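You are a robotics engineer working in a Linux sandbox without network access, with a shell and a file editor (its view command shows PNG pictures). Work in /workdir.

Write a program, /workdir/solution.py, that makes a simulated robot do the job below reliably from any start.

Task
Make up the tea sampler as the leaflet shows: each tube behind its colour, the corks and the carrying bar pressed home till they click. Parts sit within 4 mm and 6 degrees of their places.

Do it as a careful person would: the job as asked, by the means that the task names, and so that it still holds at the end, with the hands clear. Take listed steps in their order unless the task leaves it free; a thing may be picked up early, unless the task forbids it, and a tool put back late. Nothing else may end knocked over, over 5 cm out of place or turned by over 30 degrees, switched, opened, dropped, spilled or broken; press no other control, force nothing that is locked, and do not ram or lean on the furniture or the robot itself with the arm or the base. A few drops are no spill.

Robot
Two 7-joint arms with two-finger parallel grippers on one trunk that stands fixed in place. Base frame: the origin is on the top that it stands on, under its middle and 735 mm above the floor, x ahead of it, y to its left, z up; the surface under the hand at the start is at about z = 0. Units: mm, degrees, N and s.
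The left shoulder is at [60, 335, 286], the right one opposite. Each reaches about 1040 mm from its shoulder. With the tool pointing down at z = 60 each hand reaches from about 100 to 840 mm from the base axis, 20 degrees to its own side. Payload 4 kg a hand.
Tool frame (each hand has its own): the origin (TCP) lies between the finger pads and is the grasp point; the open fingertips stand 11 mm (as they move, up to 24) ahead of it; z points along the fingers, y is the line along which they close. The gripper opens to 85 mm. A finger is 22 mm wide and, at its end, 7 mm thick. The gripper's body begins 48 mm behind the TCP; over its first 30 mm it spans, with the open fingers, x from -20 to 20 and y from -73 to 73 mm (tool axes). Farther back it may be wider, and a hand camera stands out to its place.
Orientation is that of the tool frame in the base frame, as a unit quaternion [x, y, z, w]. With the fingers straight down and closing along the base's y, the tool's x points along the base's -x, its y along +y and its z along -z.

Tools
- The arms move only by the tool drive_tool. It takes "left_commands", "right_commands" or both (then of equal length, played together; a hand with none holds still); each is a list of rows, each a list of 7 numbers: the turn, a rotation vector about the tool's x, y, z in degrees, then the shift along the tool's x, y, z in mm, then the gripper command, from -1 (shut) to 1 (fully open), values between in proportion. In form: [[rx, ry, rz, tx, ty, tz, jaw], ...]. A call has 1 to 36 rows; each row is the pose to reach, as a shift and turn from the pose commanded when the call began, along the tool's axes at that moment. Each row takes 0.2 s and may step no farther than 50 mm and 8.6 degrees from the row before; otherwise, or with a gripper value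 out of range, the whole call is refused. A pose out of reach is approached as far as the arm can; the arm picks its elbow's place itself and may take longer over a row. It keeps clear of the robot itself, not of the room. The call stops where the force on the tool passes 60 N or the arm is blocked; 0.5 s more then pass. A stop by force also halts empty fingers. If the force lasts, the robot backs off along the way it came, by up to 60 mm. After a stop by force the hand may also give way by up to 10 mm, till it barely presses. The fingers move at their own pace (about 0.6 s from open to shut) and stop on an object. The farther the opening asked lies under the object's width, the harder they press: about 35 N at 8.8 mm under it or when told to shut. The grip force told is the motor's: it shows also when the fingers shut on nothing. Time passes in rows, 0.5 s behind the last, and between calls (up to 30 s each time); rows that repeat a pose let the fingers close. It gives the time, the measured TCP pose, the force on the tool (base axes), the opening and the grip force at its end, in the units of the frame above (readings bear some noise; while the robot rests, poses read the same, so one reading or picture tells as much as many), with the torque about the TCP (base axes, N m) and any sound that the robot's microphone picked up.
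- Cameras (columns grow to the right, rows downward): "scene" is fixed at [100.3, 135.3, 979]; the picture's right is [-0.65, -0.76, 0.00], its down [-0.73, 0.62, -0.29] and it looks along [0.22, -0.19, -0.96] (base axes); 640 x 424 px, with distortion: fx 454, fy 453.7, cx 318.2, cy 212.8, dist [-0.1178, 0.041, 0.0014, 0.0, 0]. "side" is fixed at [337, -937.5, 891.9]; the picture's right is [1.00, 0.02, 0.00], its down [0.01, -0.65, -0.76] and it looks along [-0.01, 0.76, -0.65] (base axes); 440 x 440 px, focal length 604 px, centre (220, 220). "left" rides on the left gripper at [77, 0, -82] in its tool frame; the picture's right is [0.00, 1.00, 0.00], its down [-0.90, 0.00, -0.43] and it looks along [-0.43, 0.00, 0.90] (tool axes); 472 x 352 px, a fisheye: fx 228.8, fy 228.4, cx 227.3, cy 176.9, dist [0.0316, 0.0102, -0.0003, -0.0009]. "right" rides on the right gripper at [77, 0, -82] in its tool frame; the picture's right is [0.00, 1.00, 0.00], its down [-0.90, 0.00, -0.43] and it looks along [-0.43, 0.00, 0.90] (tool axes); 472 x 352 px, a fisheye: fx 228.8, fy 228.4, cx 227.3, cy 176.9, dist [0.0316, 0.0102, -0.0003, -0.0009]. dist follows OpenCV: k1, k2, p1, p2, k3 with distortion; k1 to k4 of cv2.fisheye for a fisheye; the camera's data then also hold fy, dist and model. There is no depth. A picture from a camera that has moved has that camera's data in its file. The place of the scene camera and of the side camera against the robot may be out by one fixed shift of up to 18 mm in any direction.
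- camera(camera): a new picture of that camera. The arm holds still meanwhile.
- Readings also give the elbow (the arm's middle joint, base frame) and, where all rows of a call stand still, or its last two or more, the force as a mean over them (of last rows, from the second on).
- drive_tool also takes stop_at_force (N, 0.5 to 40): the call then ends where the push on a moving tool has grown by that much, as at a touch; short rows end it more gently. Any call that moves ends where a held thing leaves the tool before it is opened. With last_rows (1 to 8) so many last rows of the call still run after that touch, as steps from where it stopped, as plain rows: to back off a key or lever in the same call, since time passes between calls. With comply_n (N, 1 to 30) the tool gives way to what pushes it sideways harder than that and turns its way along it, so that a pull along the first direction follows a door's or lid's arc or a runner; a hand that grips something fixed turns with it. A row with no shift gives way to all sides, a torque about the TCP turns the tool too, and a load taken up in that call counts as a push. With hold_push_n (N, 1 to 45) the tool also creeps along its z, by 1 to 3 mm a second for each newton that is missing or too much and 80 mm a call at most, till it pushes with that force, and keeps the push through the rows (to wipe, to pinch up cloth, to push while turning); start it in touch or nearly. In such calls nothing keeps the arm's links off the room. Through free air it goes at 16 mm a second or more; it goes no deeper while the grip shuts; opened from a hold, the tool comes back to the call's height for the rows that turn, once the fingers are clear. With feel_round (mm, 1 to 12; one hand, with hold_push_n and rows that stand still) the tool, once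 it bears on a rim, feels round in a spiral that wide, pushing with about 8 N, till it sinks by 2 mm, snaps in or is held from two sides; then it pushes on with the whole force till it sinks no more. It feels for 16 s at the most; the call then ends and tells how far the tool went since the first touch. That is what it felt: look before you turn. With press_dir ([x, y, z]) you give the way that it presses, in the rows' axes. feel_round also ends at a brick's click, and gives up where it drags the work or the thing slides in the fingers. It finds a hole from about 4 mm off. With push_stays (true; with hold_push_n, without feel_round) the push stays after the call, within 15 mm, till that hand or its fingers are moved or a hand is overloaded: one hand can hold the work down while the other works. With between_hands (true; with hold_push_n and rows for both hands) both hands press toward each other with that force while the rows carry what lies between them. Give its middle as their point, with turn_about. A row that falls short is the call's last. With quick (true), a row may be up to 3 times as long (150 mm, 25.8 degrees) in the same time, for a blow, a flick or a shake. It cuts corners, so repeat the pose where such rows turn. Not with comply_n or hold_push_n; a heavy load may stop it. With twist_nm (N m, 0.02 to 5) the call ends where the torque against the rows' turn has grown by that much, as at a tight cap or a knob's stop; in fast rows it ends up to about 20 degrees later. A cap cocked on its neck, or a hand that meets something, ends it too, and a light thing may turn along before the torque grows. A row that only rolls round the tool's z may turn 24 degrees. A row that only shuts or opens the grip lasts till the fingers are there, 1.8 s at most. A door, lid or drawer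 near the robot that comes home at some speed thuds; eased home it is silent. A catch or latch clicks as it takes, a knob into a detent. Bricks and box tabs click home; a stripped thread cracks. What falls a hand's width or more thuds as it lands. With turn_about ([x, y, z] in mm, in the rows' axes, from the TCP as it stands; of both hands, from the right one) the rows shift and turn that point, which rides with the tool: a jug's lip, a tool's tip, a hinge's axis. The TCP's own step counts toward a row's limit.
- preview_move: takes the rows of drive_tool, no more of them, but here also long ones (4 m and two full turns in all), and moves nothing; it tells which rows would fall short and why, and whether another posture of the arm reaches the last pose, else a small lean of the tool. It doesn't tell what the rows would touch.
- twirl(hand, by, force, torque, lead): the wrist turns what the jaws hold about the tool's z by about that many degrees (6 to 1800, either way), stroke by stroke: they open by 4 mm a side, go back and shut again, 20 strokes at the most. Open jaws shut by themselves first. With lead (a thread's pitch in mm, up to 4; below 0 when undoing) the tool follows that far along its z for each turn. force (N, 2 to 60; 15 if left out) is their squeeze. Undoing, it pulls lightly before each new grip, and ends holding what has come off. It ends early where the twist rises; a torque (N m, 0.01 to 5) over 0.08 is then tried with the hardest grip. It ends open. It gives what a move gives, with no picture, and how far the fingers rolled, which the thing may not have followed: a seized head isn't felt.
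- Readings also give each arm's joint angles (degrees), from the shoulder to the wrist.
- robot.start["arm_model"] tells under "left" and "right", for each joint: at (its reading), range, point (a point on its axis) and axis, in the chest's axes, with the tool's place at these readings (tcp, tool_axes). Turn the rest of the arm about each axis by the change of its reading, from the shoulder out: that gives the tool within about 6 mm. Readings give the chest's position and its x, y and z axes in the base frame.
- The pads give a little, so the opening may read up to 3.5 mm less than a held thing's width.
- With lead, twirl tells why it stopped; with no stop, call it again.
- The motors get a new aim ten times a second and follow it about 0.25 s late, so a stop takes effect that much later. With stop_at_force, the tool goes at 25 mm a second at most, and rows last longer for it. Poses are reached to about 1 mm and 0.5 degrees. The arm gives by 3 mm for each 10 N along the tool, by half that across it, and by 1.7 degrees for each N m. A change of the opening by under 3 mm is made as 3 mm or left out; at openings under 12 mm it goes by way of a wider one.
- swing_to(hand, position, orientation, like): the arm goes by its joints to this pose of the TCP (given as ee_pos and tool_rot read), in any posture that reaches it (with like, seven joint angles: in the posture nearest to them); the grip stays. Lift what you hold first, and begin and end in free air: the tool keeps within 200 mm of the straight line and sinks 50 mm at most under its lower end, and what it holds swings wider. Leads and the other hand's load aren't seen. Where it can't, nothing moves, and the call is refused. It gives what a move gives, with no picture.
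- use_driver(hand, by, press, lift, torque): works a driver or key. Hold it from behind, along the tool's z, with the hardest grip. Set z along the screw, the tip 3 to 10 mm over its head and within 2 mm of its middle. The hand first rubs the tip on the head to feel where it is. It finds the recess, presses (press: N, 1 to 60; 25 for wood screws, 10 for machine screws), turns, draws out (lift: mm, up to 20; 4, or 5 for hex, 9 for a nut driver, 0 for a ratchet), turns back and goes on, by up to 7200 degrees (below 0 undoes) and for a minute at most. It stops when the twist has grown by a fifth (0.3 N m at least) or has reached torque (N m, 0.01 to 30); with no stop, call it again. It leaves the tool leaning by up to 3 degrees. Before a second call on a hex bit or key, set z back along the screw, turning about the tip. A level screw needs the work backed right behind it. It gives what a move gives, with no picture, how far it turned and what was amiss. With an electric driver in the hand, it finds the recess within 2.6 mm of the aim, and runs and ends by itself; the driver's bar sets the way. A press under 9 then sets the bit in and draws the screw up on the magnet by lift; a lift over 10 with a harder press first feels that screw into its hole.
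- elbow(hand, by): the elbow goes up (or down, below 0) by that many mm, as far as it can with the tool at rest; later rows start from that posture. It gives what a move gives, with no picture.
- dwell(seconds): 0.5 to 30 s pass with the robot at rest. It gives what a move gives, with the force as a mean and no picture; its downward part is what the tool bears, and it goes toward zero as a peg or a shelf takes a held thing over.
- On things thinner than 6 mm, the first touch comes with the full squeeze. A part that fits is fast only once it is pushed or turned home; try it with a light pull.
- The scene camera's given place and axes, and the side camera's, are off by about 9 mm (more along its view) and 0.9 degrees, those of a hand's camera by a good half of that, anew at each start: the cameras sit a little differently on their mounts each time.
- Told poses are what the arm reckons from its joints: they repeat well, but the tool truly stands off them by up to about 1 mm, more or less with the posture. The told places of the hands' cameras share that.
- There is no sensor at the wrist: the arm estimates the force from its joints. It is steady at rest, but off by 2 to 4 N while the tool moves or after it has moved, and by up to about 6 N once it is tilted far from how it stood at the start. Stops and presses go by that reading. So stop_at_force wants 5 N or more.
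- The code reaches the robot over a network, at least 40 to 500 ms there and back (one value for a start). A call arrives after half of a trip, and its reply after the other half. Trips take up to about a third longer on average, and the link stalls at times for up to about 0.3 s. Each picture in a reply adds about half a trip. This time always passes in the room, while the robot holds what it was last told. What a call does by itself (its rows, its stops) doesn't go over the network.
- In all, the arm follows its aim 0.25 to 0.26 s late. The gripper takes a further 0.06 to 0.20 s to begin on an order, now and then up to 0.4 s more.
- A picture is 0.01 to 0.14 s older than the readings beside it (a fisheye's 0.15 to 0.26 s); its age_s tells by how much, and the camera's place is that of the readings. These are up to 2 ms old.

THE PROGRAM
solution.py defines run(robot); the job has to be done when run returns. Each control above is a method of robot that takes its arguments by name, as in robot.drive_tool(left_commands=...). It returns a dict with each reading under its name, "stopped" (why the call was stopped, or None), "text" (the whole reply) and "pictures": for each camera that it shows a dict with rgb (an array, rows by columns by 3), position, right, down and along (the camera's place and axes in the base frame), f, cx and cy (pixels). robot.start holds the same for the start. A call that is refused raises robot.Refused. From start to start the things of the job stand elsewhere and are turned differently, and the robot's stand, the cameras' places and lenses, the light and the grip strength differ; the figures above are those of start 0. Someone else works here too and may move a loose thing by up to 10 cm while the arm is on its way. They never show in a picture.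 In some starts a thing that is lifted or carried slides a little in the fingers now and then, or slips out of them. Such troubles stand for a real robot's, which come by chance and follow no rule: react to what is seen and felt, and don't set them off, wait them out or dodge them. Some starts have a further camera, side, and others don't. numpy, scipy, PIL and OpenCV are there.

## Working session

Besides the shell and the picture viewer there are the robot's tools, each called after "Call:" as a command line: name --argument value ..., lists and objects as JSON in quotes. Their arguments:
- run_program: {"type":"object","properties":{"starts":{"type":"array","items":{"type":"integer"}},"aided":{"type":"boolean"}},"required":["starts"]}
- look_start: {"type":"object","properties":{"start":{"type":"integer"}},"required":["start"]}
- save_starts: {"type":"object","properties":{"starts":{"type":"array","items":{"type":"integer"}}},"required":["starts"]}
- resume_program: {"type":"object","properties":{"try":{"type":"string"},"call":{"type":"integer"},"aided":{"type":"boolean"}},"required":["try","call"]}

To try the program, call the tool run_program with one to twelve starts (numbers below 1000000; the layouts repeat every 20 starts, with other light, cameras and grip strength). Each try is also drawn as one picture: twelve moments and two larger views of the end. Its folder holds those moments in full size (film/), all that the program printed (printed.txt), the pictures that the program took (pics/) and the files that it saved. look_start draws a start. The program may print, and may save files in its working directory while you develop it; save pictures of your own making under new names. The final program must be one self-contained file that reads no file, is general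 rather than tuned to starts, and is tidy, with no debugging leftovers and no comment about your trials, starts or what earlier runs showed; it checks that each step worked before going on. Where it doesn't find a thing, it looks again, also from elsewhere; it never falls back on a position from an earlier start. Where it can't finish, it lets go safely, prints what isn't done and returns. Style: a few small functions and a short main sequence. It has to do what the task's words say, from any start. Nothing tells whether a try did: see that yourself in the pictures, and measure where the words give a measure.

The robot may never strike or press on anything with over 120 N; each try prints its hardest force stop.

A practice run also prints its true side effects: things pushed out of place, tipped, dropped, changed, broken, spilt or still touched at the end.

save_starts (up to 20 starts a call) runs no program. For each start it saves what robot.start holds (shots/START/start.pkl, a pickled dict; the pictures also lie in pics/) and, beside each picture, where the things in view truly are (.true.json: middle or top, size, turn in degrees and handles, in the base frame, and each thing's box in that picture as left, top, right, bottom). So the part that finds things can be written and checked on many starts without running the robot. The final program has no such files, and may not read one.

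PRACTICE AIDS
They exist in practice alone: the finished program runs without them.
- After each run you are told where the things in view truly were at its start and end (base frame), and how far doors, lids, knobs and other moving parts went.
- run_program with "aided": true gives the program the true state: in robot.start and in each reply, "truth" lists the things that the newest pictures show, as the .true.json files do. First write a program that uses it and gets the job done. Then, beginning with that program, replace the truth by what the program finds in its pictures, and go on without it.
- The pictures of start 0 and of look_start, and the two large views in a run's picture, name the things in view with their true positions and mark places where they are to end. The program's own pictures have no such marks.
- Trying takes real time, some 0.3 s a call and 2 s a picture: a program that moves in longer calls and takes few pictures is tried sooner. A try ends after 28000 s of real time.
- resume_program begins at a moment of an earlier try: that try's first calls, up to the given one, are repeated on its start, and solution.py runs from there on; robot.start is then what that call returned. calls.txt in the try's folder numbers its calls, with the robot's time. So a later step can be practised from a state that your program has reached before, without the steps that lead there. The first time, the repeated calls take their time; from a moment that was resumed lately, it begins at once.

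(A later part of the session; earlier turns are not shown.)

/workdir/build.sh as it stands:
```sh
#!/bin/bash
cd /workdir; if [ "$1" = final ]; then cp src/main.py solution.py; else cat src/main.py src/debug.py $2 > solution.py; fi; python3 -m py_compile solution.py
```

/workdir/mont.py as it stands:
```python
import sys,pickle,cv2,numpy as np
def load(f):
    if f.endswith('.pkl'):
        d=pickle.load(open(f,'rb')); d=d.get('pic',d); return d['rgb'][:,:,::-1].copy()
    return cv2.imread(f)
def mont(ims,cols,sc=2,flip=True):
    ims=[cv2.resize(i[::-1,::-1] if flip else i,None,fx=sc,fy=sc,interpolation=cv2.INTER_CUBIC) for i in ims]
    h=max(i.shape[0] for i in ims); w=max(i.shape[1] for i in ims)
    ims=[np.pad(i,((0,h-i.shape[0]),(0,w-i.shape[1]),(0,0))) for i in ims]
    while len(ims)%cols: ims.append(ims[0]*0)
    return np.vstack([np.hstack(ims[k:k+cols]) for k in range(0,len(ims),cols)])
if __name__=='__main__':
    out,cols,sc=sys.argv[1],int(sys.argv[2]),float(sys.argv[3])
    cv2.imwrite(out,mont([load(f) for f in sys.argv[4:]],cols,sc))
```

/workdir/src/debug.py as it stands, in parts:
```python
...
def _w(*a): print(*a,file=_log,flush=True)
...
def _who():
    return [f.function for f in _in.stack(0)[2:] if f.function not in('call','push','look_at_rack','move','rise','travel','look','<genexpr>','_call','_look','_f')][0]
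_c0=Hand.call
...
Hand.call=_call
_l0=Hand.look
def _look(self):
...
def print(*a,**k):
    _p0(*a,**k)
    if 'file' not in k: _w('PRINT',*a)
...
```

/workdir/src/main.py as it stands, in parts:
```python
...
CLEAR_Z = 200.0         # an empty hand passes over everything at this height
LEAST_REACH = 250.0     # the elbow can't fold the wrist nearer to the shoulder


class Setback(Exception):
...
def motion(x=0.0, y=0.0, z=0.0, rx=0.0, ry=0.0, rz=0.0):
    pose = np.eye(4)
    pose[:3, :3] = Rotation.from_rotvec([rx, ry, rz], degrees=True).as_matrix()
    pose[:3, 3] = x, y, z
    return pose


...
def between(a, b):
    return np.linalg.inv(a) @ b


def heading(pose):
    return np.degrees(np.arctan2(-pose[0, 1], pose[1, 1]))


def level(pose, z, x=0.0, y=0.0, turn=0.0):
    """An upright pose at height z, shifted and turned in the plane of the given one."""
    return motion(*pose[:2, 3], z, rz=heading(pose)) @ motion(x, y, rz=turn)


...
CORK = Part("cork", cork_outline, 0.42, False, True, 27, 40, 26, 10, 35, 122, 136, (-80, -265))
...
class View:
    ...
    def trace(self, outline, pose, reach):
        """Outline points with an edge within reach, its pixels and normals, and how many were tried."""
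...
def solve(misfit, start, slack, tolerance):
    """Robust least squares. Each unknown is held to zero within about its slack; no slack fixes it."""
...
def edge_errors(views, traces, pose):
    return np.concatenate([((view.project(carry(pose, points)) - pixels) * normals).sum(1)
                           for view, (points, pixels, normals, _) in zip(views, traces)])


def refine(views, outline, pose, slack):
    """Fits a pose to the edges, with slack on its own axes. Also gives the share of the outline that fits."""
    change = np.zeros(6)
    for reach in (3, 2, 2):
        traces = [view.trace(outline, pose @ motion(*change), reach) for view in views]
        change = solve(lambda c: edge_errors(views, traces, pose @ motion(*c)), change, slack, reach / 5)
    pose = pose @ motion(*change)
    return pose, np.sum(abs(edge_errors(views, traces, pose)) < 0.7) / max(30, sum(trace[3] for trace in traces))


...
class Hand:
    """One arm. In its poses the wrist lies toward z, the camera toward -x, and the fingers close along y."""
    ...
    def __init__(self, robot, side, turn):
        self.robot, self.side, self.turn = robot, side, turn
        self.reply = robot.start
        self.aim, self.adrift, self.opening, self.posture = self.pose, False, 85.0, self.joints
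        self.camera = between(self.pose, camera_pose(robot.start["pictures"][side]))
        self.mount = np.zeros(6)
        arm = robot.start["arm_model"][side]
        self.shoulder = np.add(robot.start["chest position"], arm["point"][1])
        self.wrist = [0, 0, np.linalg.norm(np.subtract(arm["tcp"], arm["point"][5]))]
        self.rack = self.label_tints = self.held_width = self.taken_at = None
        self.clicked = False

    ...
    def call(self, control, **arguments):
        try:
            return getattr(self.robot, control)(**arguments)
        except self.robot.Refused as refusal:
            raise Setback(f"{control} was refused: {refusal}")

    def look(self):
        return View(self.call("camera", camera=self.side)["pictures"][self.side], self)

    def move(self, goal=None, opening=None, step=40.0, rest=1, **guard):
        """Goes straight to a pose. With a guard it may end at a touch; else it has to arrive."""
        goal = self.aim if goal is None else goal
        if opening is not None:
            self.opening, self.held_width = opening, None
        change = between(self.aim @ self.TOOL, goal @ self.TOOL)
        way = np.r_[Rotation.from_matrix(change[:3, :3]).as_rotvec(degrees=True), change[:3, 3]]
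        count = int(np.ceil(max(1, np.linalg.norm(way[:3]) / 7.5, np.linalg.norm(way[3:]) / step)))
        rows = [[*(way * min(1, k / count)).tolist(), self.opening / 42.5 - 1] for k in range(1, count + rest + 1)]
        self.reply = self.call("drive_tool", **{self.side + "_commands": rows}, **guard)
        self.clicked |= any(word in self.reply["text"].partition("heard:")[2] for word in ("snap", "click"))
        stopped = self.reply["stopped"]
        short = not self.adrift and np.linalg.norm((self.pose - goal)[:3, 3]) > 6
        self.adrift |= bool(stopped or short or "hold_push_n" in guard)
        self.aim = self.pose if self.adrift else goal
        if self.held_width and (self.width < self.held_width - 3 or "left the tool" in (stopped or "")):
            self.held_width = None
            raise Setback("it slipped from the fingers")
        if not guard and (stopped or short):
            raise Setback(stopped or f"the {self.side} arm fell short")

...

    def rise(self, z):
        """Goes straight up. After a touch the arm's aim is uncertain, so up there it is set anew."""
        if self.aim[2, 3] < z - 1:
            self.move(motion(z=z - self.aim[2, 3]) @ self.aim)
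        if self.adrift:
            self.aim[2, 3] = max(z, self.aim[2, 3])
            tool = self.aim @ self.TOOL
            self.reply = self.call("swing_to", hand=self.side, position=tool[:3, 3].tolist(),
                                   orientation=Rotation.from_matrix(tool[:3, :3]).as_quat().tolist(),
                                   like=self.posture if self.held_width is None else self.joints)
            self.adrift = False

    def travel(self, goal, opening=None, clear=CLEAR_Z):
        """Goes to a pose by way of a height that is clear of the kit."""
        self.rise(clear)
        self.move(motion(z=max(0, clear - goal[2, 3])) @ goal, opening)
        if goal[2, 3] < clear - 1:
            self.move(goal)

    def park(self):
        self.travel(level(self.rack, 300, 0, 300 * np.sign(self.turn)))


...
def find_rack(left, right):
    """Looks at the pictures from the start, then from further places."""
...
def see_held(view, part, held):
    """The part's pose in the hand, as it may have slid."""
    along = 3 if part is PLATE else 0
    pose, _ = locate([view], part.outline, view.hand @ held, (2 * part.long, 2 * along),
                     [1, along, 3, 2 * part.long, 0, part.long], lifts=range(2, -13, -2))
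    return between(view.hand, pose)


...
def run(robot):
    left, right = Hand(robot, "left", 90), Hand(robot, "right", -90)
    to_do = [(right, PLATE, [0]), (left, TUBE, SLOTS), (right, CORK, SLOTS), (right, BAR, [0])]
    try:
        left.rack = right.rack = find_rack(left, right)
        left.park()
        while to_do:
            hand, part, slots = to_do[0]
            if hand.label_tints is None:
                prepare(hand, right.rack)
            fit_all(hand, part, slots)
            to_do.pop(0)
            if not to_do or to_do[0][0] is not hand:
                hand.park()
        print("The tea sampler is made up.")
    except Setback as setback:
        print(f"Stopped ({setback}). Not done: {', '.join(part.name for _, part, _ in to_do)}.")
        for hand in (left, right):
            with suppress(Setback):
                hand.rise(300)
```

```bash
cd /workdir && cat runs/013_start16/log.txt | cut -c1-300; cat runs/013_start6/log.txt | cut -c1-300; grep -n "cork" runs/013_start9/log.txt | head -3 | cut -c1-100; awk '/r_find/{c++} c>=3' runs/013_start9/log.txt | grep -v labels_out | cut -c1-290
```

```text
    locate labels_outline [425.38 -90.48  33.     0.     0.     0.15] score 0.82 d [ 25.38 -90.48   0.     0.     0.     0.15] 
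#1 2.5 l park   [424.5, 209.9, 299.7] F [1.5, 1.1, 0.0] w 85.1 0.0 el [145 324 698] j 8 12 -13 95 3 74 159 
#2 4.9 r calibrate   [405.0, -130.6, 279.9] F [-1.0, -0.1, -0.1] w 85.1 0.1 el [ 285 -418  630] j 156 -36 94 97 36 82 114 
#3 PIC 001_r_calibrate
    locate labels_outline [420.41 -99.07  38.13   0.16  -0.1   -0.38] score 0.91 d [-5.   -8.58  5.13  0.16 -0.1  -0.53] 
#4 7.4 r calibrate   [395.3, -200.7, 199.8] F [0.0, 0.3, 0.1] w 85.1 0.0 el [ 280 -474  614] j 144 -40 94 113 43 70 114 
#5 PIC 002_r_calibrate
    locate labels_outline [420.29 -99.72  38.99   0.    -0.12  -0.42] score 0.93 d [-5.11 -9.23  5.99  0.   -0.12 -0.57] 
#6 10.6 r calibrate   [395.3, -32.7, 199.9] F [0.1, -0.4, 0.0] w 85.1 0.0 el [ 388 -345  550] j 175 -52 95 97 52 82 93 ['right hand out of reach, approached as far as the arm can: row 5 (row 5: joint 1 at its end (1 is at the shoulder); short by 12.0 mm and 0.0 degrees)']
PRINT Stopped (the right arm fell short). Not done: hole plate, tube, cork, carrying bar.
#7 12.3 r run   [395.2, -32.8, 300.3] F [-0.8, -0.6, -0.4] w 85.1 0.1 el [ 357 -345  584] j 175 -46 89 85 46 94 98 
#8 18.6 r run swing_to  [394.9, -33.0, 300.4] F [-0.1, -0.8, 1.4] w 85.1 0.0 el [ 140 -205  680] j 60 20 26 84 -9 77 148 
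    locate labels_outline [412.26 -54.15  33.     0.     0.     0.06] score 0.85 d [ 12.26 -54.15   0.     0.     0.     0.06] 
#1 2.5 l park   [411.4, 246.1, 300.2] F [0.5, -1.7, 0.0] w 85.1 0.0 el [129 352 700] j -13 10 -31 98 6 73 161 
#2 4.7 r calibrate   [391.2, -93.8, 280.0] F [-1.9, 0.9, -0.1] w 85.1 0.1 el [ 288 -385  636] j 163 -35 98 95 35 81 111 
#3 PIC 001_r_calibrate
    locate labels_outline [416.47 -49.11  37.7   -0.08  -0.07  -0.3 ] score 0.93 d [ 4.21  5.03  4.7  -0.08 -0.07 -0.35] 
#4 6.5 r calibrate   [381.5, -164.6, 200.0] F [-2.3, 1.1, 0.4] w 85.1 0.0 el [ 281 -437  628] j 151 -36 98 113 40 67 111 
#5 PIC 002_r_calibrate
    locate labels_outline [416.88 -50.55  38.53  -0.17  -0.13  -0.26] score 0.94 d [ 4.63  3.59  5.53 -0.17 -0.13 -0.31] 
#6 8.7 r calibrate   [382.7, -32.3, 200.1] F [-2.1, -1.3, 0.9] w 85.1 0.0 el [ 386 -344  552] j 175 -52 94 99 52 81 90 ['right hand out of reach, approached as far as the arm can: row 4 (row 4: joint 1 at its end (1 is at the shoulder); short by 12.0 mm and 0.0 degrees)']
PRINT Stopped (the right arm fell short). Not done: hole plate, tube, cork, carrying bar.
#7 10.1 r run   [382.6, -32.7, 300.6] F [-0.1, -0.6, -0.2] w 85.1 0.0 el [ 354 -346  586] j 175 -45 88 87 46 93 96 
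#8 15.9 r run swing_to  [382.4, -33.2, 300.4] F [-1.7, 0.7, 1.0] w 85.1 0.0 el [ 131 -208  682] j 62 19 28 86 -10 77 147 
272:    locate cork_outline [ 331.45 -184.33   35.      0.      0.     -0.06] score 0.68 d [ 0.7  -0
277:    pick cork held [  0.06   0.   -10.5   -0.13  -0.13  90.03]
283:    locate cork_outline [369.61 -39.56 189.71  -0.16   0.2   -0.01] score 0.47 d [ 0.05 -0.   -0
#171 PIC 046_r_find
#172 235.3 r find   [360.3, -218.3, 240.3] F [-0.2, -0.2, 0.8] w 85.3 0.0 el [ 122 -355  701] j -16 10 -41 112 7 61 62 
#173 PIC 047_r_find
    search (331,-184):0.94 (251,-154):0.91 (342,-234):0.86 (260,-214):0.80 (252,-273):0.73 (264,-254):0.39 (274,-150):0.39 (198,-77):0.30 (394,-81):0.30 (257,-91):0.29 (370,-78):0.29 (283,-67):0.27
    choose_grip turn -90 tilt -0 reach 318
#174 236.6 r inspect   [329.3, -184.5, 200.7] F [1.2, 0.5, 0.4] w 40.5 0.1 el [ 139 -349  699] j -9 12 -43 119 10 53 51 
#175 238.1 r inspect   [329.5, -184.8, 85.7] F [0.3, 1.5, 0.0] w 40.5 0.0 el [ 244 -324  664] j 4 26 -31 129 27 30 34 
#176 PIC 048_r_inspect
    locate cork_outline [ 331.45 -184.33   35.      0.      0.     -0.06] score 0.68 d [ 0.7  -0.01  0.    0.    0.    0.  ] TRUE cork d [ 0.45 -0.33  0.  ] yaw -90.0 tilt 0
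#177 239.2 r pick   [330.3, -184.8, 71.5] F [0.8, 1.6, -0.6] w 40.5 0.0 el [ 257 -316  658] j 6 28 -29 130 29 28 32 
#178 241.1 r pick  {'stop_at_force': 8} [330.5, -184.3, 45.6] F [0.6, 0.6, 1.1] w 40.5 0.1 el [ 278 -297  644] j 10 32 -24 131 34 22 28 
#179 242.3 r pick   [330.6, -184.3, 45.5] F [0.6, 0.6, 1.0] w 26.9 31.7 el [ 278 -297  644] j 10 32 -24 131 34 22 28 
#180 243.4 r pick   [330.5, -184.5, 76.0] F [1.9, 1.1, -1.0] w 26.9 32.1 el [ 254 -318  659] j 5 28 -30 129 28 29 32 
    pick cork held [  0.06   0.   -10.5   -0.13  -0.13  90.03]
#181 245.0 r line_up   [330.2, -184.4, 203.5] F [1.7, -0.7, 0.4] w 26.9 31.5 el [ 139 -350  699] j -9 12 -43 118 10 54 51 
#182 246.5 r line_up   [369.9, -39.6, 203.4] F [1.4, 1.6, -0.3] w 26.9 31.8 el [ 248 -288  660] j 15 28 -41 98 20 62 28 
#183 247.5 r line_up   [369.6, -39.5, 200.9] F [0.9, 1.5, -0.4] w 26.9 31.6 el [ 249 -288  660] j 15 28 -41 98 20 62 28 
#184 PIC 049_r_line_up
    look_at_rack rack [371.24  46.68  -0.05] share 0.91
    locate cork_outline [369.61 -39.56 189.71  -0.16   0.2   -0.01] score 0.47 d [ 0.05 -0.   -0.69  0.    0.    0.  ] TRUE cork d [-0.39 -0.56 -1.29] yaw -90.0 tilt 0
    see_held cork slid [ 0.05  0.   -0.69 -0.    0.    0.  ]
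#185 248.6 r lower   [369.7, -39.5, 201.1] F [1.0, 1.5, -0.3] w 26.9 31.6 el [ 249 -288  660] j 15 28 -41 98 20 62 28 
#186 249.5 r lower   [370.2, -40.1, 169.8] F [1.3, -0.4, 1.0] w 26.9 31.7 el [ 263 -279  651] j 16 30 -40 102 22 56 26 
#187 251.3 r lower  {'stop_at_force': 8} [370.2, -38.5, 158.2] F [0.9, 0.2, 0.5] w 26.9 32.0 el [ 268 -276  648] j 16 31 -39 102 23 54 25 ['stopped in row 6 (right hand): touch']
#188 PIC 050_r_lower
    locate cork_outline [370.21 -38.52 147.2    0.05   0.14   0.01] score 0.42 d [-0.    0.    0.19  0.    0.    0.  ] TRUE cork d [ 0.21 -0.52 -0.8 ] yaw -90.0 tilt 1
    see_held cork slid [-0.   -0.    0.19  0.   -0.   -0.  ]
#189 262.0 r lower  {'hold_push_n': 10, 'feel_round': 4} [369.1, -38.6, 152.8] F [2.7, 0.2, 1.2] w 26.9 31.9 el [ 268 -273  647] j 17 31 -38 103 24 53 24 ['the right tool went since the first touch: [-1.3, -0.5, -5.1]', 'stopped in row 6 (right hand): it sank and bears again, or is held fr
    lower cork False off [-2.01  0.67  5.62] clicked False
#190 263.1 r line_up   [368.6, -38.5, 202.7] F [2.1, -0.3, 0.7] w 26.9 31.4 el [ 245 -287  662] j 15 27 -40 99 20 61 28 
#191 263.9 r line_up swing_to  [368.6, -38.6, 202.4] F [2.1, -0.2, 0.7] w 26.9 32.0 el [ 245 -287  662] j 15 27 -40 99 20 61 28 
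#192 264.9 r line_up   [371.2, -39.7, 202.9] F [1.2, 0.0, 1.2] w 26.9 31.7 el [ 246 -287  661] j 15 27 -40 98 20 61 28 
#193 265.8 r line_up   [371.3, -39.6, 200.7] F [1.9, -0.2, 0.7] w 26.9 31.7 el [ 246 -287  661] j 15 28 -40 99 20 61 28 
#194 PIC 051_r_line_up
    look_at_rack rack [371.33  46.53  -0.06] share 0.92
    locate cork_outline [371.19 -39.62 181.37   0.03  -0.14  -0.07] score 0.20 d [-0.16  0.   -8.83  0.   -0.   -0.  ] TRUE cork d [  0.19  -0.62 -13.63] yaw -90.0 tilt 23
    see_held cork slid [-0.16  0.   -8.83 -0.   -0.    0.  ]
#195 266.9 r lower   [371.4, -39.6, 200.8] F [1.9, -0.1, 0.8] w 26.9 31.6 el [ 246 -287  661] j 15 28 -40 99 20 61 28 
#196 267.8 r lower   [370.9, -39.8, 177.2] F [0.8, 0.3, -0.3] w 26.9 31.6 el [ 257 -281  655] j 16 29 -39 101 22 57 26 
#197 270.0 r lower  {'stop_at_force': 8} [371.8, -38.8, 157.2] F [1.1, 0.9, 1.2] w 26.9 31.5 el [ 266 -274  648] j 17 31 -38 103 23 54 25 ['stopped in row 8 (right hand): touch']
    lower cork True off [0.46 0.64 1.87] clicked False
#198 271.8 r press  {'hold_push_n': 12} [371.8, -39.1, 153.6] F [1.0, -0.8, 13.3] w 26.9 32.2 el [ 267 -273  648] j 17 31 -38 103 23 53 25 
#199 273.5 r press  {'hold_push_n': 18} [372.7, -38.7, 153.5] F [0.5, -1.7, 17.6] w 26.9 31.1 el [ 267 -273  647] j 17 31 -38 103 24 53 25 
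#200 275.3 r press  {'hold_push_n': 24} [373.0, -38.9, 153.4] F [0.7, -2.2, 23.4] w 26.9 31.4 el [ 267 -273  648] j 17 31 -38 103 24 53 25 
#201 277.0 r press  {'hold_push_n': 30} [373.5, -38.6, 147.4] F [1.5, -1.4, 20.5] w 26.9 31.7 el [ 270 -271  646] j 17 32 -37 104 24 52 24 
#202 278.8 r press  {'hold_push_n': 38} [372.2, -38.1, 123.7] F [1.7, -2.0, 19.7] w 26.5 31.5 el [ 282 -262  637] j 19 34 -36 105 26 49 23 
    press False
#203 281.0 r fit_one   [371.8, -38.5, 124.2] F [2.4, -0.3, 0.5] w 43.2 0.0 el [ 280 -262  638] j 19 34 -36 105 26 48 23 
#204 282.1 r is_in_place   [371.5, -39.2, 190.9] F [2.6, -0.1, -0.3] w 43.2 0.0 el [ 250 -283  658] j 16 28 -39 100 20 59 28 
#205 283.6 r is_in_place swing_to  [371.6, -38.8, 200.6] F [0.9, -0.5, -0.5] w 43.2 0.0 el [ 215 -260  671] j 26 24 -23 99 11 59 36 
#206 284.6 r is_in_place   [370.9, -39.5, 200.5] F [0.9, -0.4, -0.2] w 43.2 0.0 el [ 215 -260  671] j 26 24 -23 99 11 59 36 
#207 PIC 052_r_is_in_place
    look_at_rack rack [371.4   46.66  -0.06] share 0.92
    locate cork_outline [373.17 -37.42 136.     0.     0.    -0.06] score 0.27 d [1.87 1.93 0.   0.   0.   0.  ] TRUE white tea tube d [ 1.17  2.58 14.  ] yaw -79.0 tilt 0
#208 285.6 r is_in_place   [356.1, -19.5, 199.6] F [1.3, 1.1, 1.2] w 43.2 0.1 el [ 214 -250  669] j 30 25 -24 98 11 59 33 
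#209 PIC 053_r_is_in_place
    look_at_rack rack [371.32  46.91  -0.07] share 0.95
    locate cork_outline [371.25 -36.46 136.     0.     0.    -0.07] score 0.38 d [ 0.02  2.63  0.    0.    0.   -0.  ] TRUE white tea tube d [-0.75  3.54 14.  ] yaw -79.0 tilt 0
    is_in_place cork -86.0 False
#210 289.1 r find   [331.1, -268.7, 259.8] F [0.7, 0.3, 0.1] w 85.3 0.0 el [  56 -335  707] j -18 0 -29 116 -0 64 168 
#211 PIC 054_r_find
#212 292.3 r find   [331.1, -268.3, 259.5] F [0.4, 0.2, -0.7] w 85.3 0.1 el [  57 -336  707] j -16 0 -28 116 0 64 78 
#213 PIC 055_r_find
    search (341,-235):0.89 (251,-155):0.88 (251,-274):0.81 (260,-215):0.81 (276,-152):0.40 (244,-188):0.27 (197,-84):0.27 (338,-123):0.23 (293,-187):0.22 (331,-49):0.22 (245,-239):0.22 (426,-329):0.21
    choose_grip turn -120 tilt -0 reach 306
#214 294.0 r inspect   [340.2, -235.1, 199.7] F [0.0, 0.2, 0.9] w 39.4 0.0 el [ 121 -349  702] j -12 9 -34 120 7 52 34 
#215 295.4 r inspect   [340.6, -234.7, 84.9] F [0.2, 2.3, -0.1] w 39.4 0.0 el [ 232 -339  670] j -1 24 -25 131 22 29 18 
#216 PIC 056_r_inspect
    locate cork_outline [ 341.09 -233.84   35.      0.      0.     -0.07] score 0.61 d [ 0.09  1.21  0.    0.    0.   -0.  ] TRUE cork d [0.09 1.16 0.  ] yaw -87.0 tilt 0
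#217 296.4 r pick   [340.9, -233.9, 70.9] F [-0.8, -0.3, -0.1] w 39.4 0.1 el [ 246 -332  663] j 1 27 -23 132 24 26 16 
#218 298.4 r pick  {'stop_at_force': 8} [341.2, -234.0, 44.9] F [1.3, -1.0, 0.4] w 39.4 0.1 el [ 272 -317  649] j 5 30 -18 133 28 20 13 
#219 299.7 r pick   [341.1, -234.0, 44.8] F [1.2, -1.0, 0.4] w 26.9 31.5 el [ 272 -317  649] j 5 30 -18 133 28 20 13 
#220 301.1 r pick   [340.9, -233.8, 75.5] F [0.8, -0.7, 0.9] w 26.9 32.2 el [ 241 -334  665] j 0 26 -24 132 23 26 17 
    pick cork held [-0.18  0.   -9.8   0.21  0.19 89.93]
#221 302.6 r line_up   [340.3, -233.9, 203.0] F [1.7, -0.4, -0.8] w 26.9 32.0 el [ 119 -349  702] j -12 9 -34 120 6 53 34 
#222 304.4 r line_up   [370.8, -39.2, 202.5] F [0.4, -0.2, -0.3] w 26.9 31.6 el [ 247 -286  660] j 15 28 -40 98 20 62 28 
#223 305.3 r line_up   [371.0, -39.0, 199.2] F [0.1, 0.4, 0.1] w 26.9 31.8 el [ 249 -285  659] j 16 28 -40 98 20 61 28 
#224 PIC 057_r_line_up
    look_at_rack rack [371.4   46.61  -0.06] share 0.92
    locate cork_outline [371.07 -38.85 190.37   0.11   0.12  -0.01] score 0.50 d [ 0.09  0.    0.97 -0.   -0.    0.  ] TRUE cork d [0.07 1.15 0.37] yaw -57.0 tilt 1
    see_held cork slid [ 0.09  0.    0.97  0.    0.   -0.  ]
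#225 306.4 r lower   [371.8, -39.8, 199.8] F [0.3, 0.6, -0.1] w 26.9 31.4 el [ 248 -285  659] j 15 28 -40 98 20 61 28 
#226 307.4 r lower   [371.3, -35.1, 172.3] F [0.2, 4.5, 10.2] w 26.9 31.8 el [ 260 -277  652] j 17 30 -39 101 22 56 26 
PRINT cork: the right arm fell short
#227 308.4 r put_back   [370.9, -39.5, 197.6] F [1.5, -0.1, 1.3] w 26.9 32.2 el [ 249 -284  659] j 16 28 -40 99 20 61 28 
#228 309.3 r put_back swing_to  [370.9, -39.7, 203.1] F [1.4, 0.0, 1.3] w 26.9 32.0 el [ 246 -286  661] j 15 28 -40 98 20 62 28 
#229 311.0 r put_back   [340.4, -233.6, 202.8] F [1.2, 0.6, 0.0] w 26.9 31.9 el [ 119 -347  702] j -10 9 -33 120 6 53 34 
#230 312.6 r put_back   [340.9, -233.7, 75.5] F [0.9, -0.7, 0.9] w 26.9 32.4 el [ 241 -333  666] j 1 26 -23 131 22 26 18 
#231 315.3 r put_back  {'stop_at_force': 8} [341.0, -233.6, 44.2] F [-0.6, 0.2, 1.6] w 26.9 31.9 el [ 272 -315  649] j 6 31 -17 133 27 20 14 ['stopped in row 10 (right hand): touch']
#232 316.7 r put_back   [341.0, -233.6, 44.2] F [-0.4, -0.2, 0.5] w 40.5 0.1 el [ 272 -315  649] j 5 31 -17 133 27 20 14 
#233 318.2 r is_in_place   [341.0, -233.1, 200.0] F [0.5, 0.6, -0.6] w 40.5 0.0 el [ 121 -349  702] j -11 9 -34 120 6 52 34 
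#234 319.8 r is_in_place swing_to  [340.6, -233.6, 199.6] F [0.5, 0.8, -0.2] w 40.5 0.1 el [ 115 -333  703] j 3 8 -18 121 3 52 38 
#235 321.6 r is_in_place   [371.3, -39.1, 199.6] F [0.4, -0.5, -0.9] w 40.5 0.1 el [ 217 -259  670] j 26 24 -24 99 11 59 36 
#236 PIC 058_r_is_in_place
    look_at_rack rack [371.48  46.8   -0.12] share 0.93
    locate cork_outline [369.1  -40.99 136.     0.     0.    -0.12] score 0.08 d [-2.2  -1.79  0.    0.    0.    0.  ] TRUE white tea tube d [-2.9  -0.99 14.  ] yaw -79.0 tilt 1
#237 322.6 r is_in_place   [355.9, -19.0, 199.5] F [1.9, 0.6, -1.0] w 40.5 0.1 el [ 216 -249  668] j 29 25 -24 98 12 60 33 
#238 PIC 059_r_is_in_place
    look_at_rack rack [370.43  46.97  -0.05] share 0.92
    locate cork_outline [368.41 -41.68 136.     0.     0.    -0.05] score 0.12 d [-1.95 -2.65  0.    0.    0.   -0.  ] TRUE white tea tube d [-3.59 -1.68 14.  ] yaw -79.0 tilt 1
    is_in_place cork -86.0 False
#239 326.1 r find   [390.6, -167.8, 280.0] F [0.0, -1.0, 0.4] w 85.3 0.1 el [ 160 -354  694] j -10 15 -44 99 11 70 142 
#240 PIC 060_r_find
#241 329.3 r find   [389.7, -168.3, 279.8] F [2.3, -0.3, 0.7] w 84.7 0.1 el [ 144 -332  698] j 3 12 -28 100 6 70 57 
#242 PIC 061_r_find
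    search (251,-154):0.89 (260,-214):0.79 (251,-274):0.68 (353,-213):0.54 (265,-256):0.48 (275,-146):0.45 (333,-71):0.39 (273,-195):0.34 (358,-63):0.32 (255,-87):0.30 (381,-76):0.30 (332,-48):0.29
    choose_grip turn -60 tilt -0 reach 273
#243 331.2 r inspect   [250.8, -154.1, 200.1] F [1.6, 0.2, -0.5] w 40.5 0.1 el [  84 -334  706] j 7 4 -37 126 3 51 74 
#244 332.6 r inspect   [251.1, -154.0, 85.0] F [1.1, -1.5, 1.0] w 40.5 0.1 el [ 207 -283  678] j 20 22 -28 137 24 25 52 
#245 PIC 062_r_inspect
    locate cork_outline [ 250.87 -153.49   35.      0.      0.     -0.05] score 0.73 d [-0.39  0.43  0.    0.    0.   -0.  ] TRUE cork d [-0.13  0.51  0.  ] yaw -90.0 tilt 0
#246 333.7 r pick   [250.4, -153.4, 70.9] F [1.6, -0.9, 1.9] w 40.5 0.0 el [ 218 -269  671] j 23 24 -25 138 27 22 49 
#247 335.7 r pick  {'stop_at_force': 8} [250.5, -153.0, 45.1] F [1.1, -0.3, 0.7] w 40.5 0.1 el [ 236 -238  657] j 29 28 -17 140 32 15 44 
#248 337.0 r pick   [250.4, -153.1, 45.0] F [1.1, -0.2, 0.7] w 26.9 31.9 el [ 236 -238  657] j 29 28 -17 140 32 15 44 
#249 338.2 r pick   [250.6, -153.5, 75.2] F [1.6, 1.2, 0.7] w 26.9 31.6 el [ 215 -274  673] j 22 24 -26 138 26 23 50 
    pick cork held [  0.56   0.   -10.     0.12  -0.03  89.95]
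#250 339.7 r line_up   [250.5, -152.9, 202.6] F [0.2, -1.1, 1.1] w 26.9 31.8 el [  84 -335  706] j 4 4 -40 125 3 52 74 
#251 341.5 r line_up   [370.4, -38.4, 202.5] F [0.3, 0.8, 0.2] w 26.9 31.4 el [ 223 -266  669] j 23 25 -28 98 13 60 35 
#252 342.4 r line_up   [370.5, -38.3, 199.6] F [0.6, 0.8, -0.2] w 26.9 31.5 el [ 224 -265  668] j 24 25 -28 99 13 60 35 
#253 PIC 063_r_line_up
    look_at_rack rack [371.29  46.67  -0.05] share 0.91
    locate cork_outline [370.43 -38.87 190.41   0.05   0.13   0.08] score 0.31 d [-0.04 -0.    0.81  0.    0.   -0.  ] TRUE cork d [0.43 0.13 0.41] yaw -120.0 tilt 1
    see_held cork slid [-0.04 -0.    0.81 -0.    0.   -0.  ]
#254 343.5 r lower   [371.0, -39.0, 199.5] F [0.5, 0.6, -0.7] w 26.9 32.0 el [ 224 -266  668] j 23 25 -28 99 13 60 35 
#255 344.4 r lower   [372.3, -34.3, 173.6] F [0.8, 5.1, 12.2] w 26.9 31.9 el [ 236 -258  661] j 24 27 -27 101 14 55 33 
PRINT cork: the right arm fell short
#256 345.4 r put_back   [371.2, -38.1, 196.7] F [2.2, -0.5, -1.1] w 26.9 31.9 el [ 226 -265  667] j 24 25 -28 99 13 59 34 
#257 346.2 r put_back swing_to  [370.8, -38.3, 203.1] F [0.8, 0.6, -1.0] w 26.9 31.6 el [ 223 -266  669] j 23 25 -28 98 13 60 35 
#258 347.9 r put_back   [250.7, -154.0, 202.8] F [1.7, 0.1, 0.5] w 26.9 31.4 el [  82 -334  706] j 7 3 -37 126 3 52 75 
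#259 349.5 r put_back   [250.6, -153.8, 74.8] F [1.9, 0.3, 0.2] w 26.9 31.5 el [ 215 -273  673] j 22 23 -25 138 26 23 50 
#260 352.1 r put_back  {'stop_at_force': 8} [250.3, -153.7, 45.0] F [0.6, 0.7, 1.3] w 26.9 32.1 el [ 236 -239  657] j 29 28 -17 140 32 15 44 ['stopped in row 10 (right hand): touch']
#261 353.4 r put_back   [250.2, -153.7, 45.0] F [1.1, 1.0, 0.2] w 40.5 0.0 el [ 236 -239  657] j 29 28 -17 140 32 15 44 
#262 354.9 r is_in_place   [251.1, -153.4, 200.7] F [1.3, 0.3, -1.3] w 40.5 0.0 el [  85 -336  706] j 3 4 -41 126 3 52 74 
#263 355.7 r is_in_place swing_to  [251.1, -153.4, 200.6] F [1.2, 0.2, -1.4] w 40.5 0.1 el [  86 -335  706] j 3 4 -41 126 3 52 74 
#264 357.5 r is_in_place   [371.2, -39.0, 199.9] F [0.4, 0.0, -0.2] w 40.5 0.2 el [ 222 -264  669] j 24 25 -27 99 13 59 35 
#265 PIC 064_r_is_in_place
    look_at_rack rack [371.56  46.71   0.  ] share 0.92
    locate cork_outline [369.47 -39.62 136.     0.     0.     0.  ] score 0.05 d [-2.09 -0.34  0.    0.    0.    0.  ] TRUE white tea tube d [-2.53  0.38 14.  ] yaw -79.0 tilt 1
#266 358.5 r is_in_place   [356.2, -19.3, 199.8] F [0.6, -0.4, 0.2] w 40.5 0.1 el [ 220 -254  667] j 27 25 -27 98 13 60 31 
#267 PIC 065_r_is_in_place
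    look_at_rack rack [371.15  46.41  -0.05] share 0.95
    locate cork_outline [368.97 -41.9  136.     0.     0.    -0.05] score 0.11 d [-2.11 -2.31  0.    0.    0.    0.  ] TRUE white tea tube d [-3.03 -1.9  14.  ] yaw -79.0 tilt 1
    is_in_place cork -86.0 False
#268 361.8 r find   [360.9, -218.9, 240.3] F [0.9, 0.9, -0.6] w 84.7 0.0 el [ 125 -364  700] j -22 11 -48 112 9 61 150 
#269 PIC 066_r_find
#270 365.0 r find   [361.1, -218.7, 240.3] F [1.4, -0.5, 0.1] w 84.7 0.0 el [ 118 -346  702] j -9 9 -33 112 5 61 64 
#271 PIC 067_r_find
    search (252,-157):0.91 (260,-214):0.81 (251,-273):0.76 (354,-215):0.57 (265,-256):0.39 (277,-153):0.32 (253,-91):0.30 (332,-76):0.29 (379,-78):0.29 (247,-236):0.25 (197,-76):0.25 (248,-182):0.25
    choose_grip turn -90 tilt -0 reach 271
#272 366.8 r inspect   [251.2, -158.0, 199.8] F [1.3, -0.8, -0.6] w 40.1 0.0 el [  84 -336  706] j 2 4 -41 126 3 51 45 
#273 368.1 r inspect   [250.9, -157.8, 84.9] F [0.4, -0.4, 0.2] w 40.1 0.2 el [ 210 -289  677] j 18 22 -30 137 26 26 21 
#274 PIC 068_r_inspect
    locate cork_outline [ 251.58 -156.44   35.      0.      0.     -0.05] score 0.64 d [-0.41  1.04  0.    0.    0.    0.  ] TRUE cork d [-0.42  0.56  0.  ] yaw -89.0 tilt 0
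#275 369.2 r pick   [251.3, -156.4, 70.9] F [0.4, -0.6, 0.3] w 40.1 0.0 el [ 222 -274  670] j 21 24 -26 138 29 22 17 
#276 371.1 r pick  {'stop_at_force': 8} [251.5, -156.5, 44.8] F [1.1, 0.1, 0.4] w 40.1 0.0 el [ 240 -243  656] j 27 29 -19 140 34 16 12 
#277 372.5 r pick   [251.5, -156.5, 44.8] F [1.1, 0.1, 0.4] w 26.9 31.4 el [ 240 -243  656] j 27 29 -19 140 34 16 12 
#278 373.8 r pick   [251.5, -156.6, 75.0] F [1.6, 0.0, 0.5] w 26.9 31.7 el [ 219 -279  672] j 20 24 -28 138 28 23 18 
    pick cork held [-0.06  0.   -9.8   0.13 -0.13 90.12]
#279 375.4 r line_up   [251.1, -156.3, 202.9] F [0.4, 1.1, 0.0] w 26.9 32.1 el [  83 -337  706] j 1 4 -43 125 3 52 44 
#280 377.1 r line_up   [371.8, -39.7, 202.4] F [0.7, -0.3, 0.1] w 26.9 31.3 el [ 242 -283  662] j 16 27 -38 98 19 61 29 
#281 378.1 r line_up   [371.0, -39.1, 199.7] F [0.6, 0.1, -0.1] w 26.9 31.1 el [ 244 -282  661] j 17 27 -38 98 19 61 29 
#282 PIC 069_r_line_up
    look_at_rack rack [371.2   46.68  -0.03] share 0.91
    locate cork_outline [370.92 -39.04 190.36   0.02  -0.03  -0.07] score 0.43 d [-0.06  0.    0.46  0.   -0.   -0.  ] TRUE cork d [-0.08  0.96  0.36] yaw -89.0 tilt 1
    see_held cork slid [-0.06  0.    0.46  0.   -0.    0.  ]
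#283 379.1 r lower   [371.0, -39.1, 199.7] F [0.6, 0.1, -0.2] w 26.9 31.8 el [ 244 -282  662] j 17 27 -38 98 19 61 29 
#284 380.1 r lower   [371.9, -34.3, 173.1] F [0.4, 4.4, 10.8] w 26.9 31.7 el [ 255 -274  654] j 18 29 -37 101 21 56 27 
PRINT cork: the right arm fell short
#285 381.1 r put_back   [371.1, -39.8, 197.1] F [1.3, -0.2, -0.5] w 26.9 32.0 el [ 244 -282  661] j 17 27 -38 99 19 60 29 
#286 381.9 r put_back swing_to  [370.9, -39.6, 203.2] F [0.7, 0.5, -0.1] w 26.9 31.7 el [ 241 -283  663] j 17 27 -38 98 18 61 29 
#287 383.6 r put_back   [251.3, -156.0, 203.0] F [0.7, -0.2, -0.4] w 0.0 26.1 el [  82 -337  706] j 1 4 -43 126 3 52 44 ['heard: thud', 'stopped in row 6 (right hand): the held thing left the tool; the commanded pose is now the measured one']
PRINT Stopped (it slipped from the fingers). Not done: cork, carrying bar.
#288 384.9 r run   [251.5, -156.1, 299.9] F [1.2, 0.2, -1.3] w 0.0 25.9 el [  11 -335  704] j -2 -6 -39 112 -4 73 54 
#289 386.8 r run swing_to  [251.3, -156.0, 299.8] F [1.2, -0.1, -1.2] w 0.0 25.0 el [  23 -349  705] j 19 -5 -20 113 -2 73 51 
```

```bash
cd /workdir && python3 - <<'E'
import pickle,numpy as np
for s in range(20):
    d=pickle.load(open(f'shots/{s}/start.pkl','rb'))
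    print(s,*[(np.round(d[h+'_ee_pos']).astype(int).tolist(),np.round(d[h+'_joint angles']).astype(int).tolist()) for h in('left','right')])
print(d['arm_model']['right']['range'])
E
python3 mont.py v/a.png 3 1.4 runs/013_start9/04[89]*.pkl runs/013_start9/05[0125]*.pkl
```

```text
0 ([439, 136, 284], [-4, 23, -45, 89, 17, 75, 137]) ([411, -206, 349], [-32, 21, -73, 88, 20, 86, 139])
1 ([423, 178, 349], [-1, 14, -30, 85, 7, 83, 150]) ([426, -173, 335], [-12, 18, -47, 86, 13, 82, 144])
2 ([364, 93, 359], [21, 11, -20, 85, 4, 84, 138]) ([415, -197, 351], [-29, 22, -72, 87, 21, 86, 138])
3 ([446, 110, 301], [5, 23, -36, 83, 14, 78, 138]) ([494, -226, 259], [-21, 31, -55, 88, 26, 75, 143])
4 ([360, 109, 351], [16, 10, -25, 89, 4, 82, 139]) ([460, -290, 277], [-43, 40, -86, 94, 40, 84, 134])
5 ([410, 208, 278], [-7, 13, -32, 100, 7, 70, 153]) ([483, -248, 327], [-29, 30, -66, 81, 27, 86, 144])
6 ([536, 89, 261], [12, 36, -28, 69, 16, 79, 141]) ([415, -350, 338], [116, -38, 76, 96, 37, 94, 140])
7 ([427, 172, 291], [-5, 17, -38, 93, 11, 73, 146]) ([459, -291, 356], [-42, 29, -78, 82, 29, 91, 146])
8 ([422, 182, 319], [1, 14, -27, 90, 6, 78, 152]) ([436, -146, 271], [0, 21, -36, 92, 13, 71, 142])
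9 ([478, 258, 335], [-27, 24, -57, 82, 20, 85, 151]) ([438, -142, 322], [-3, 20, -42, 84, 14, 80, 141])
10 ([459, 29, 365], [31, 27, -10, 62, 4, 92, 140]) ([388, -381, 341], [106, -38, 71, 99, 36, 95, 143])
11 ([435, 150, 308], [8, 17, -23, 88, 7, 77, 148]) ([467, -278, 349], [-40, 35, -84, 82, 34, 93, 139])
12 ([430, 164, 353], [-4, 16, -38, 82, 10, 85, 146]) ([400, -227, 357], [-40, 19, -76, 90, 18, 86, 143])
13 ([434, 153, 277], [-3, 20, -39, 92, 13, 72, 142]) ([448, -307, 255], [-47, 43, -89, 99, 44, 83, 132])
14 ([368, 81, 338], [26, 12, -16, 87, 4, 81, 138]) ([461, -291, 289], [-43, 39, -86, 92, 39, 86, 135])
15 ([447, 107, 324], [12, 21, -26, 80, 9, 81, 142]) ([478, -258, 310], [-34, 33, -74, 85, 32, 85, 140])
16 ([458, 43, 364], [27, 26, -15, 64, 6, 91, 140]) ([418, -347, 298], [117, -42, 78, 101, 40, 90, 136])
17 ([540, 59, 311], [18, 36, -23, 58, 14, 89, 142]) ([493, -438, 287], [24, 27, 58, 87, -23, 79, -144])
18 ([441, 129, 306], [6, 20, -30, 85, 10, 78, 143]) ([466, -280, 359], [-38, 29, -75, 80, 28, 91, 146])
19 ([541, 46, 281], [17, 39, -28, 60, 17, 85, 138]) ([373, -269, 315], [120, -33, 74, 105, 32, 86, 129])
[[-175.0, 175.0], [-126.0, 126.0], [-175.0, 175.0], [2.0, 145.0], [-175.0, 175.0], [-117.0, 117.0], [-175.0, 175.0]]
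```

View /workdir/v/a.png

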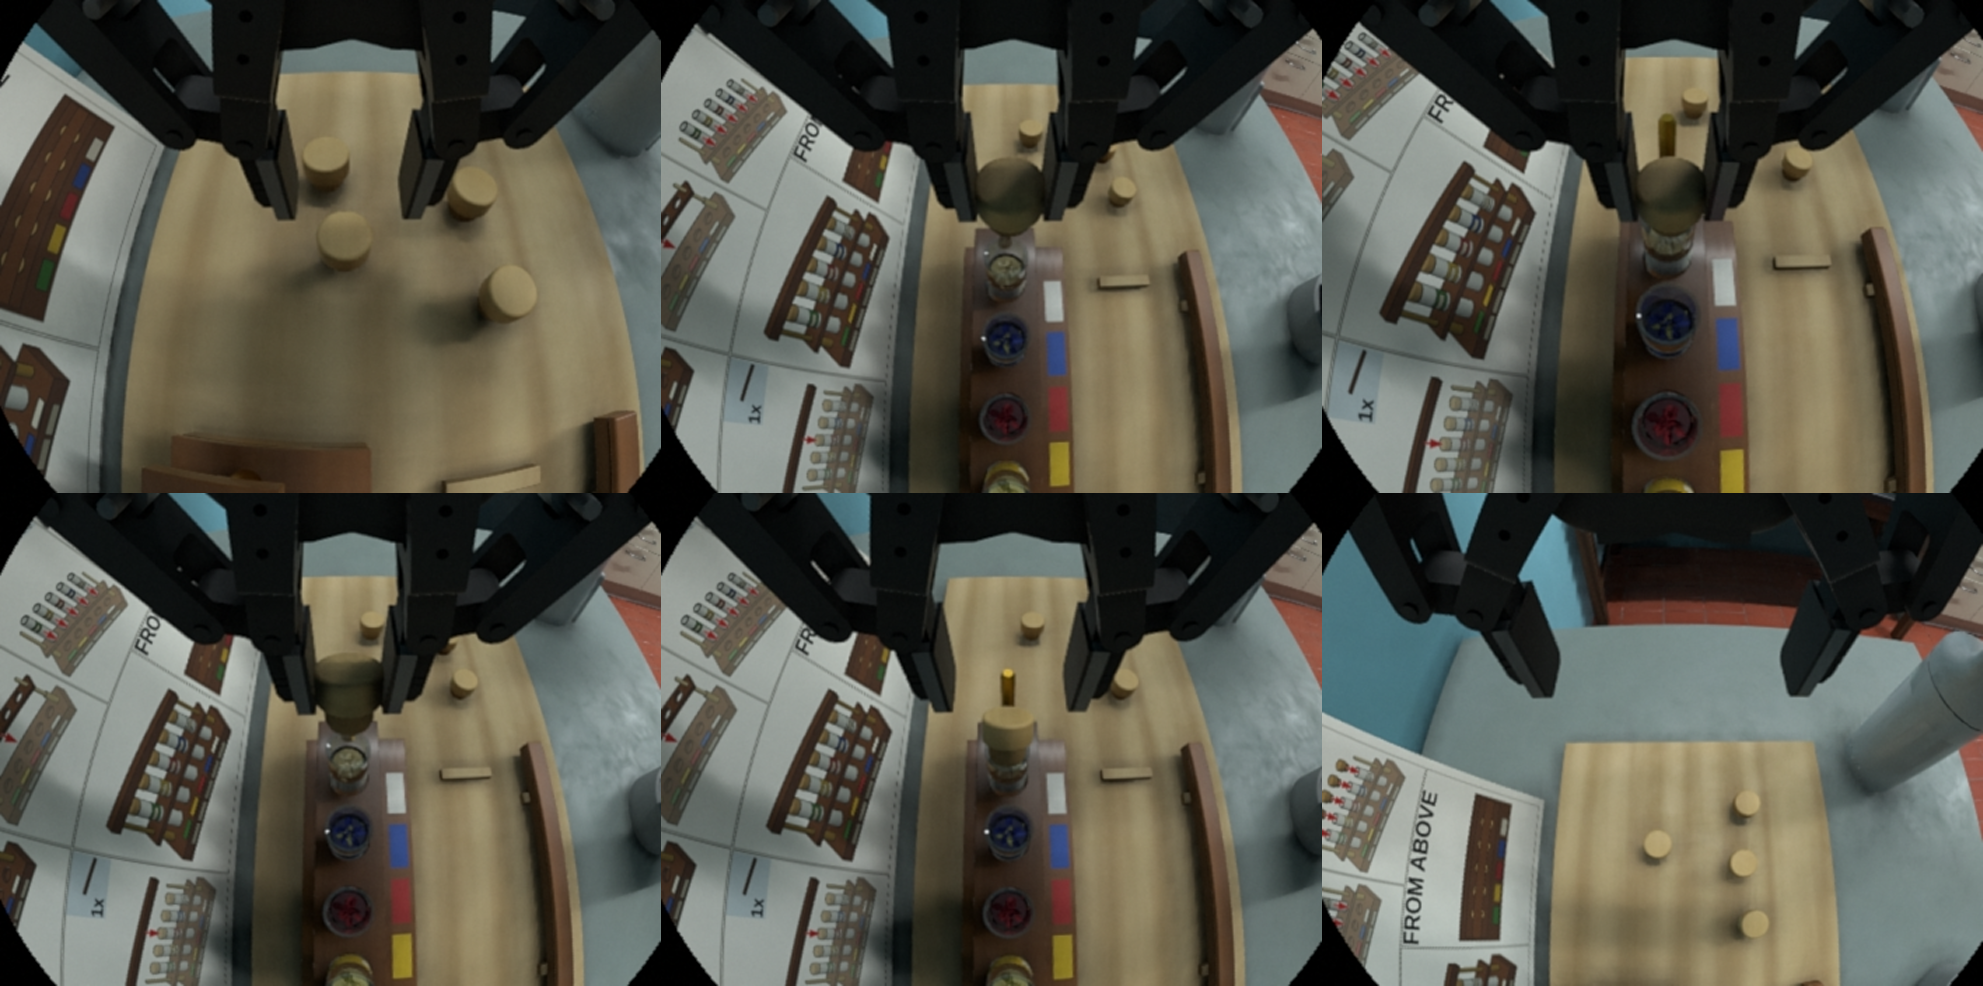

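```bash
cd /workdir && python3 - <<'E'
s=open('src/main.py').read()
s=s.replace('''def heading(pose):''','''def change(a, b):
    """The arguments of the motion that leads from one pose to another."""
    step = between(a, b)
    return np.r_[step[:3, 3], Rotation.from_matrix(step[:3, :3]).as_rotvec(degrees=True)]


def heading(pose):''')
s=s.replace('''    change = np.zeros(6)
    for reach in (3, 2, 2):
        traces = [view.trace(outline, pose @ motion(*change), reach) for view in views]
        change = solve(lambda c: edge_errors(views, traces, pose @ motion(*c)), change, slack, reach / 5)
    pose = pose @ motion(*change)
''','''    shift = np.zeros(6)
    for reach in (3, 2, 2):
        traces = [view.trace(outline, pose @ motion(*shift), reach) for view in views]
        shift = solve(lambda x: edge_errors(views, traces, pose @ motion(*x)), shift, slack, reach / 5)
    pose = pose @ motion(*shift)
''')
s=s.replace('''        change = between(self.aim @ self.TOOL, goal @ self.TOOL)
        way = np.r_[Rotation.from_matrix(change[:3, :3]).as_rotvec(degrees=True), change[:3, 3]]
''','''        way = np.roll(change(self.aim @ self.TOOL, goal @ self.TOOL), 3)
''')
s=s.replace('''        self.aim = self.pose if self.adrift else goal
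''','''        self.aim = self.pose if self.adrift else goal @ motion(*change(goal, self.pose) / 2)
''')
old=s[s.index('    def rise(self, z):'):s.index('    def travel(')]
new='''    def swing(self, goal):
        """Goes to a pose by the joints, which sets the arm's aim anew and, if the hand is empty, its posture."""
        tool = goal @ self.TOOL
        self.reply = self.call("swing_to", hand=self.side, position=tool[:3, 3].tolist(),
                               orientation=Rotation.from_matrix(tool[:3, :3]).as_quat().tolist(),
                               like=self.joints if self.held_width else self.posture)
        self.aim, self.adrift = goal, False

    def rise(self, z):
        """Goes straight up. After a touch the arm's aim is uncertain, so up there it is set anew."""
        if self.aim[2, 3] < z - 2:
            self.move(motion(z=z - self.aim[2, 3]) @ self.aim)
        if self.adrift:
            self.swing(motion(z=max(0, z - self.aim[2, 3])) @ self.aim)

'''
s=s.replace(old,new)
s=s.replace('''        self.aim, self.adrift, self.opening, self.posture = self.pose, False, 85.0, self.joints
''','''        self.aim, self.adrift, self.opening, self.posture = self.pose, True, 85.0, ELBOW_UP
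''')
s=s.replace('''LEAST_REACH = 250.0     # the elbow can't fold the wrist nearer to the shoulder
''','''LEAST_REACH = 250.0     # the elbow can't fold the wrist nearer to the shoulder
ELBOW_UP = [0, 20, -30, 90, 10, 75, 145]    # a posture far from the joints' ends
''')
s=s.replace('''        if goal[2, 3] < clear - 1:''','''        if goal[2, 3] < clear - 2:''')
s=s.replace('''        left.rack = right.rack = find_rack(left, right)
        left.park()
''','''        left.rise(360)
        right.rise(360)
        left.rack = right.rack = find_rack(left, right)
        left.park()
''')
open('src/main.py','w').write(s)
d=open('src/debug.py').read()
d=d.replace('''_l0=Hand.look''','''_m0=Hand.move
def _move(self,goal=None,*a,**k):
    _m0(self,goal,*a,**k)
    if goal is not None and _who() in ('lower','pick','line_up'): _w('       err',(self.pose-goal)[:3,3],change(goal,self.pose)[3:])
Hand.move=_move
_l0=Hand.look''').replace("'_call','_look','_f')","'_call','_look','_f','_move','swing')")
open('src/debug.py','w').write(d)
E
cat > res.py <<'E'

def _resume(robot,folder,pkl):
    st=_pk.load(open(folder+'/start.pkl','rb')); d=_pk.load(open(folder+'/'+pkl,'rb'))
    now=robot.start
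    class R:
        Refused=robot.Refused; start=st
        def __getattr__(s,k): return getattr(robot,k)
    r=R(); hands=Hand(r,'left',90),Hand(r,'right',-90)
    for h in hands:
        h.reply=now; h.aim=h.pose; h.adrift=False; h.rack=d['rack']; h.posture=h.joints
    h=hands[0 if '_l_' in pkl else 1]; h.mount[:]=d['mount']; h.label_tints=d['tints']; h.opening=h.width
    if now[h.side+'_gripper_force']>10 and h.width>5: h.opening=0; h.held_width=h.width
    return hands
E
cat > x1.py <<'E'

def run(robot):
    left,hand=_resume(robot,'/workdir/runs/013_start9','049_r_line_up.pkl')
    held=see_held(hand.look(),CORK,between(hand.pose,motion(369.6,-39.5,190)))
    for dx,dy in [(0,0),(1,0),(-1,0),(0,1),(0,-1),(2,0),(-2,0),(0,2),(0,-2),(3,0),(-3,0),(0,3),(0,-3)]:
        home=level(hand.rack,136,dx,-86+dy)@np.linalg.inv(held)
        hand.rise(175)
        hand.move(motion(z=25)@home); hand.move(motion(z=17)@home)
        hand.move(motion(z=5)@home,step=1,stop_at_force=8)
        p=hand.pose@held
        v=hand.look(); T=_truth[0]
        c=min((t for t in T if t['name']=='cork'),key=lambda t:-t['centre'][2]); t=[t for t in T if 'white' in t['name']]
        print(dx,dy,'gap',round(p[2,3]-136,1),p[:2,3],hand.reply['right_contact_force'],bool(hand.reply['stopped']),c['centre'],c['tilt'],[(k['centre'],k['tilt']) for k in t])
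E
cat res.py x1.py > x.py; ./build.sh dev x.py; sed -n 180,190p runs/013_start9/calls.txt | cut -c1-150
```

```text
180 243.4 s drive_tool
181 245.0 s drive_tool
182 246.5 s drive_tool
183 247.5 s drive_tool
184 247.5 s camera
185 248.6 s drive_tool
186 249.5 s drive_tool
187 251.3 s drive_tool
188 251.3 s camera
189 262.0 s drive_tool
190 263.1 s drive_tool
```

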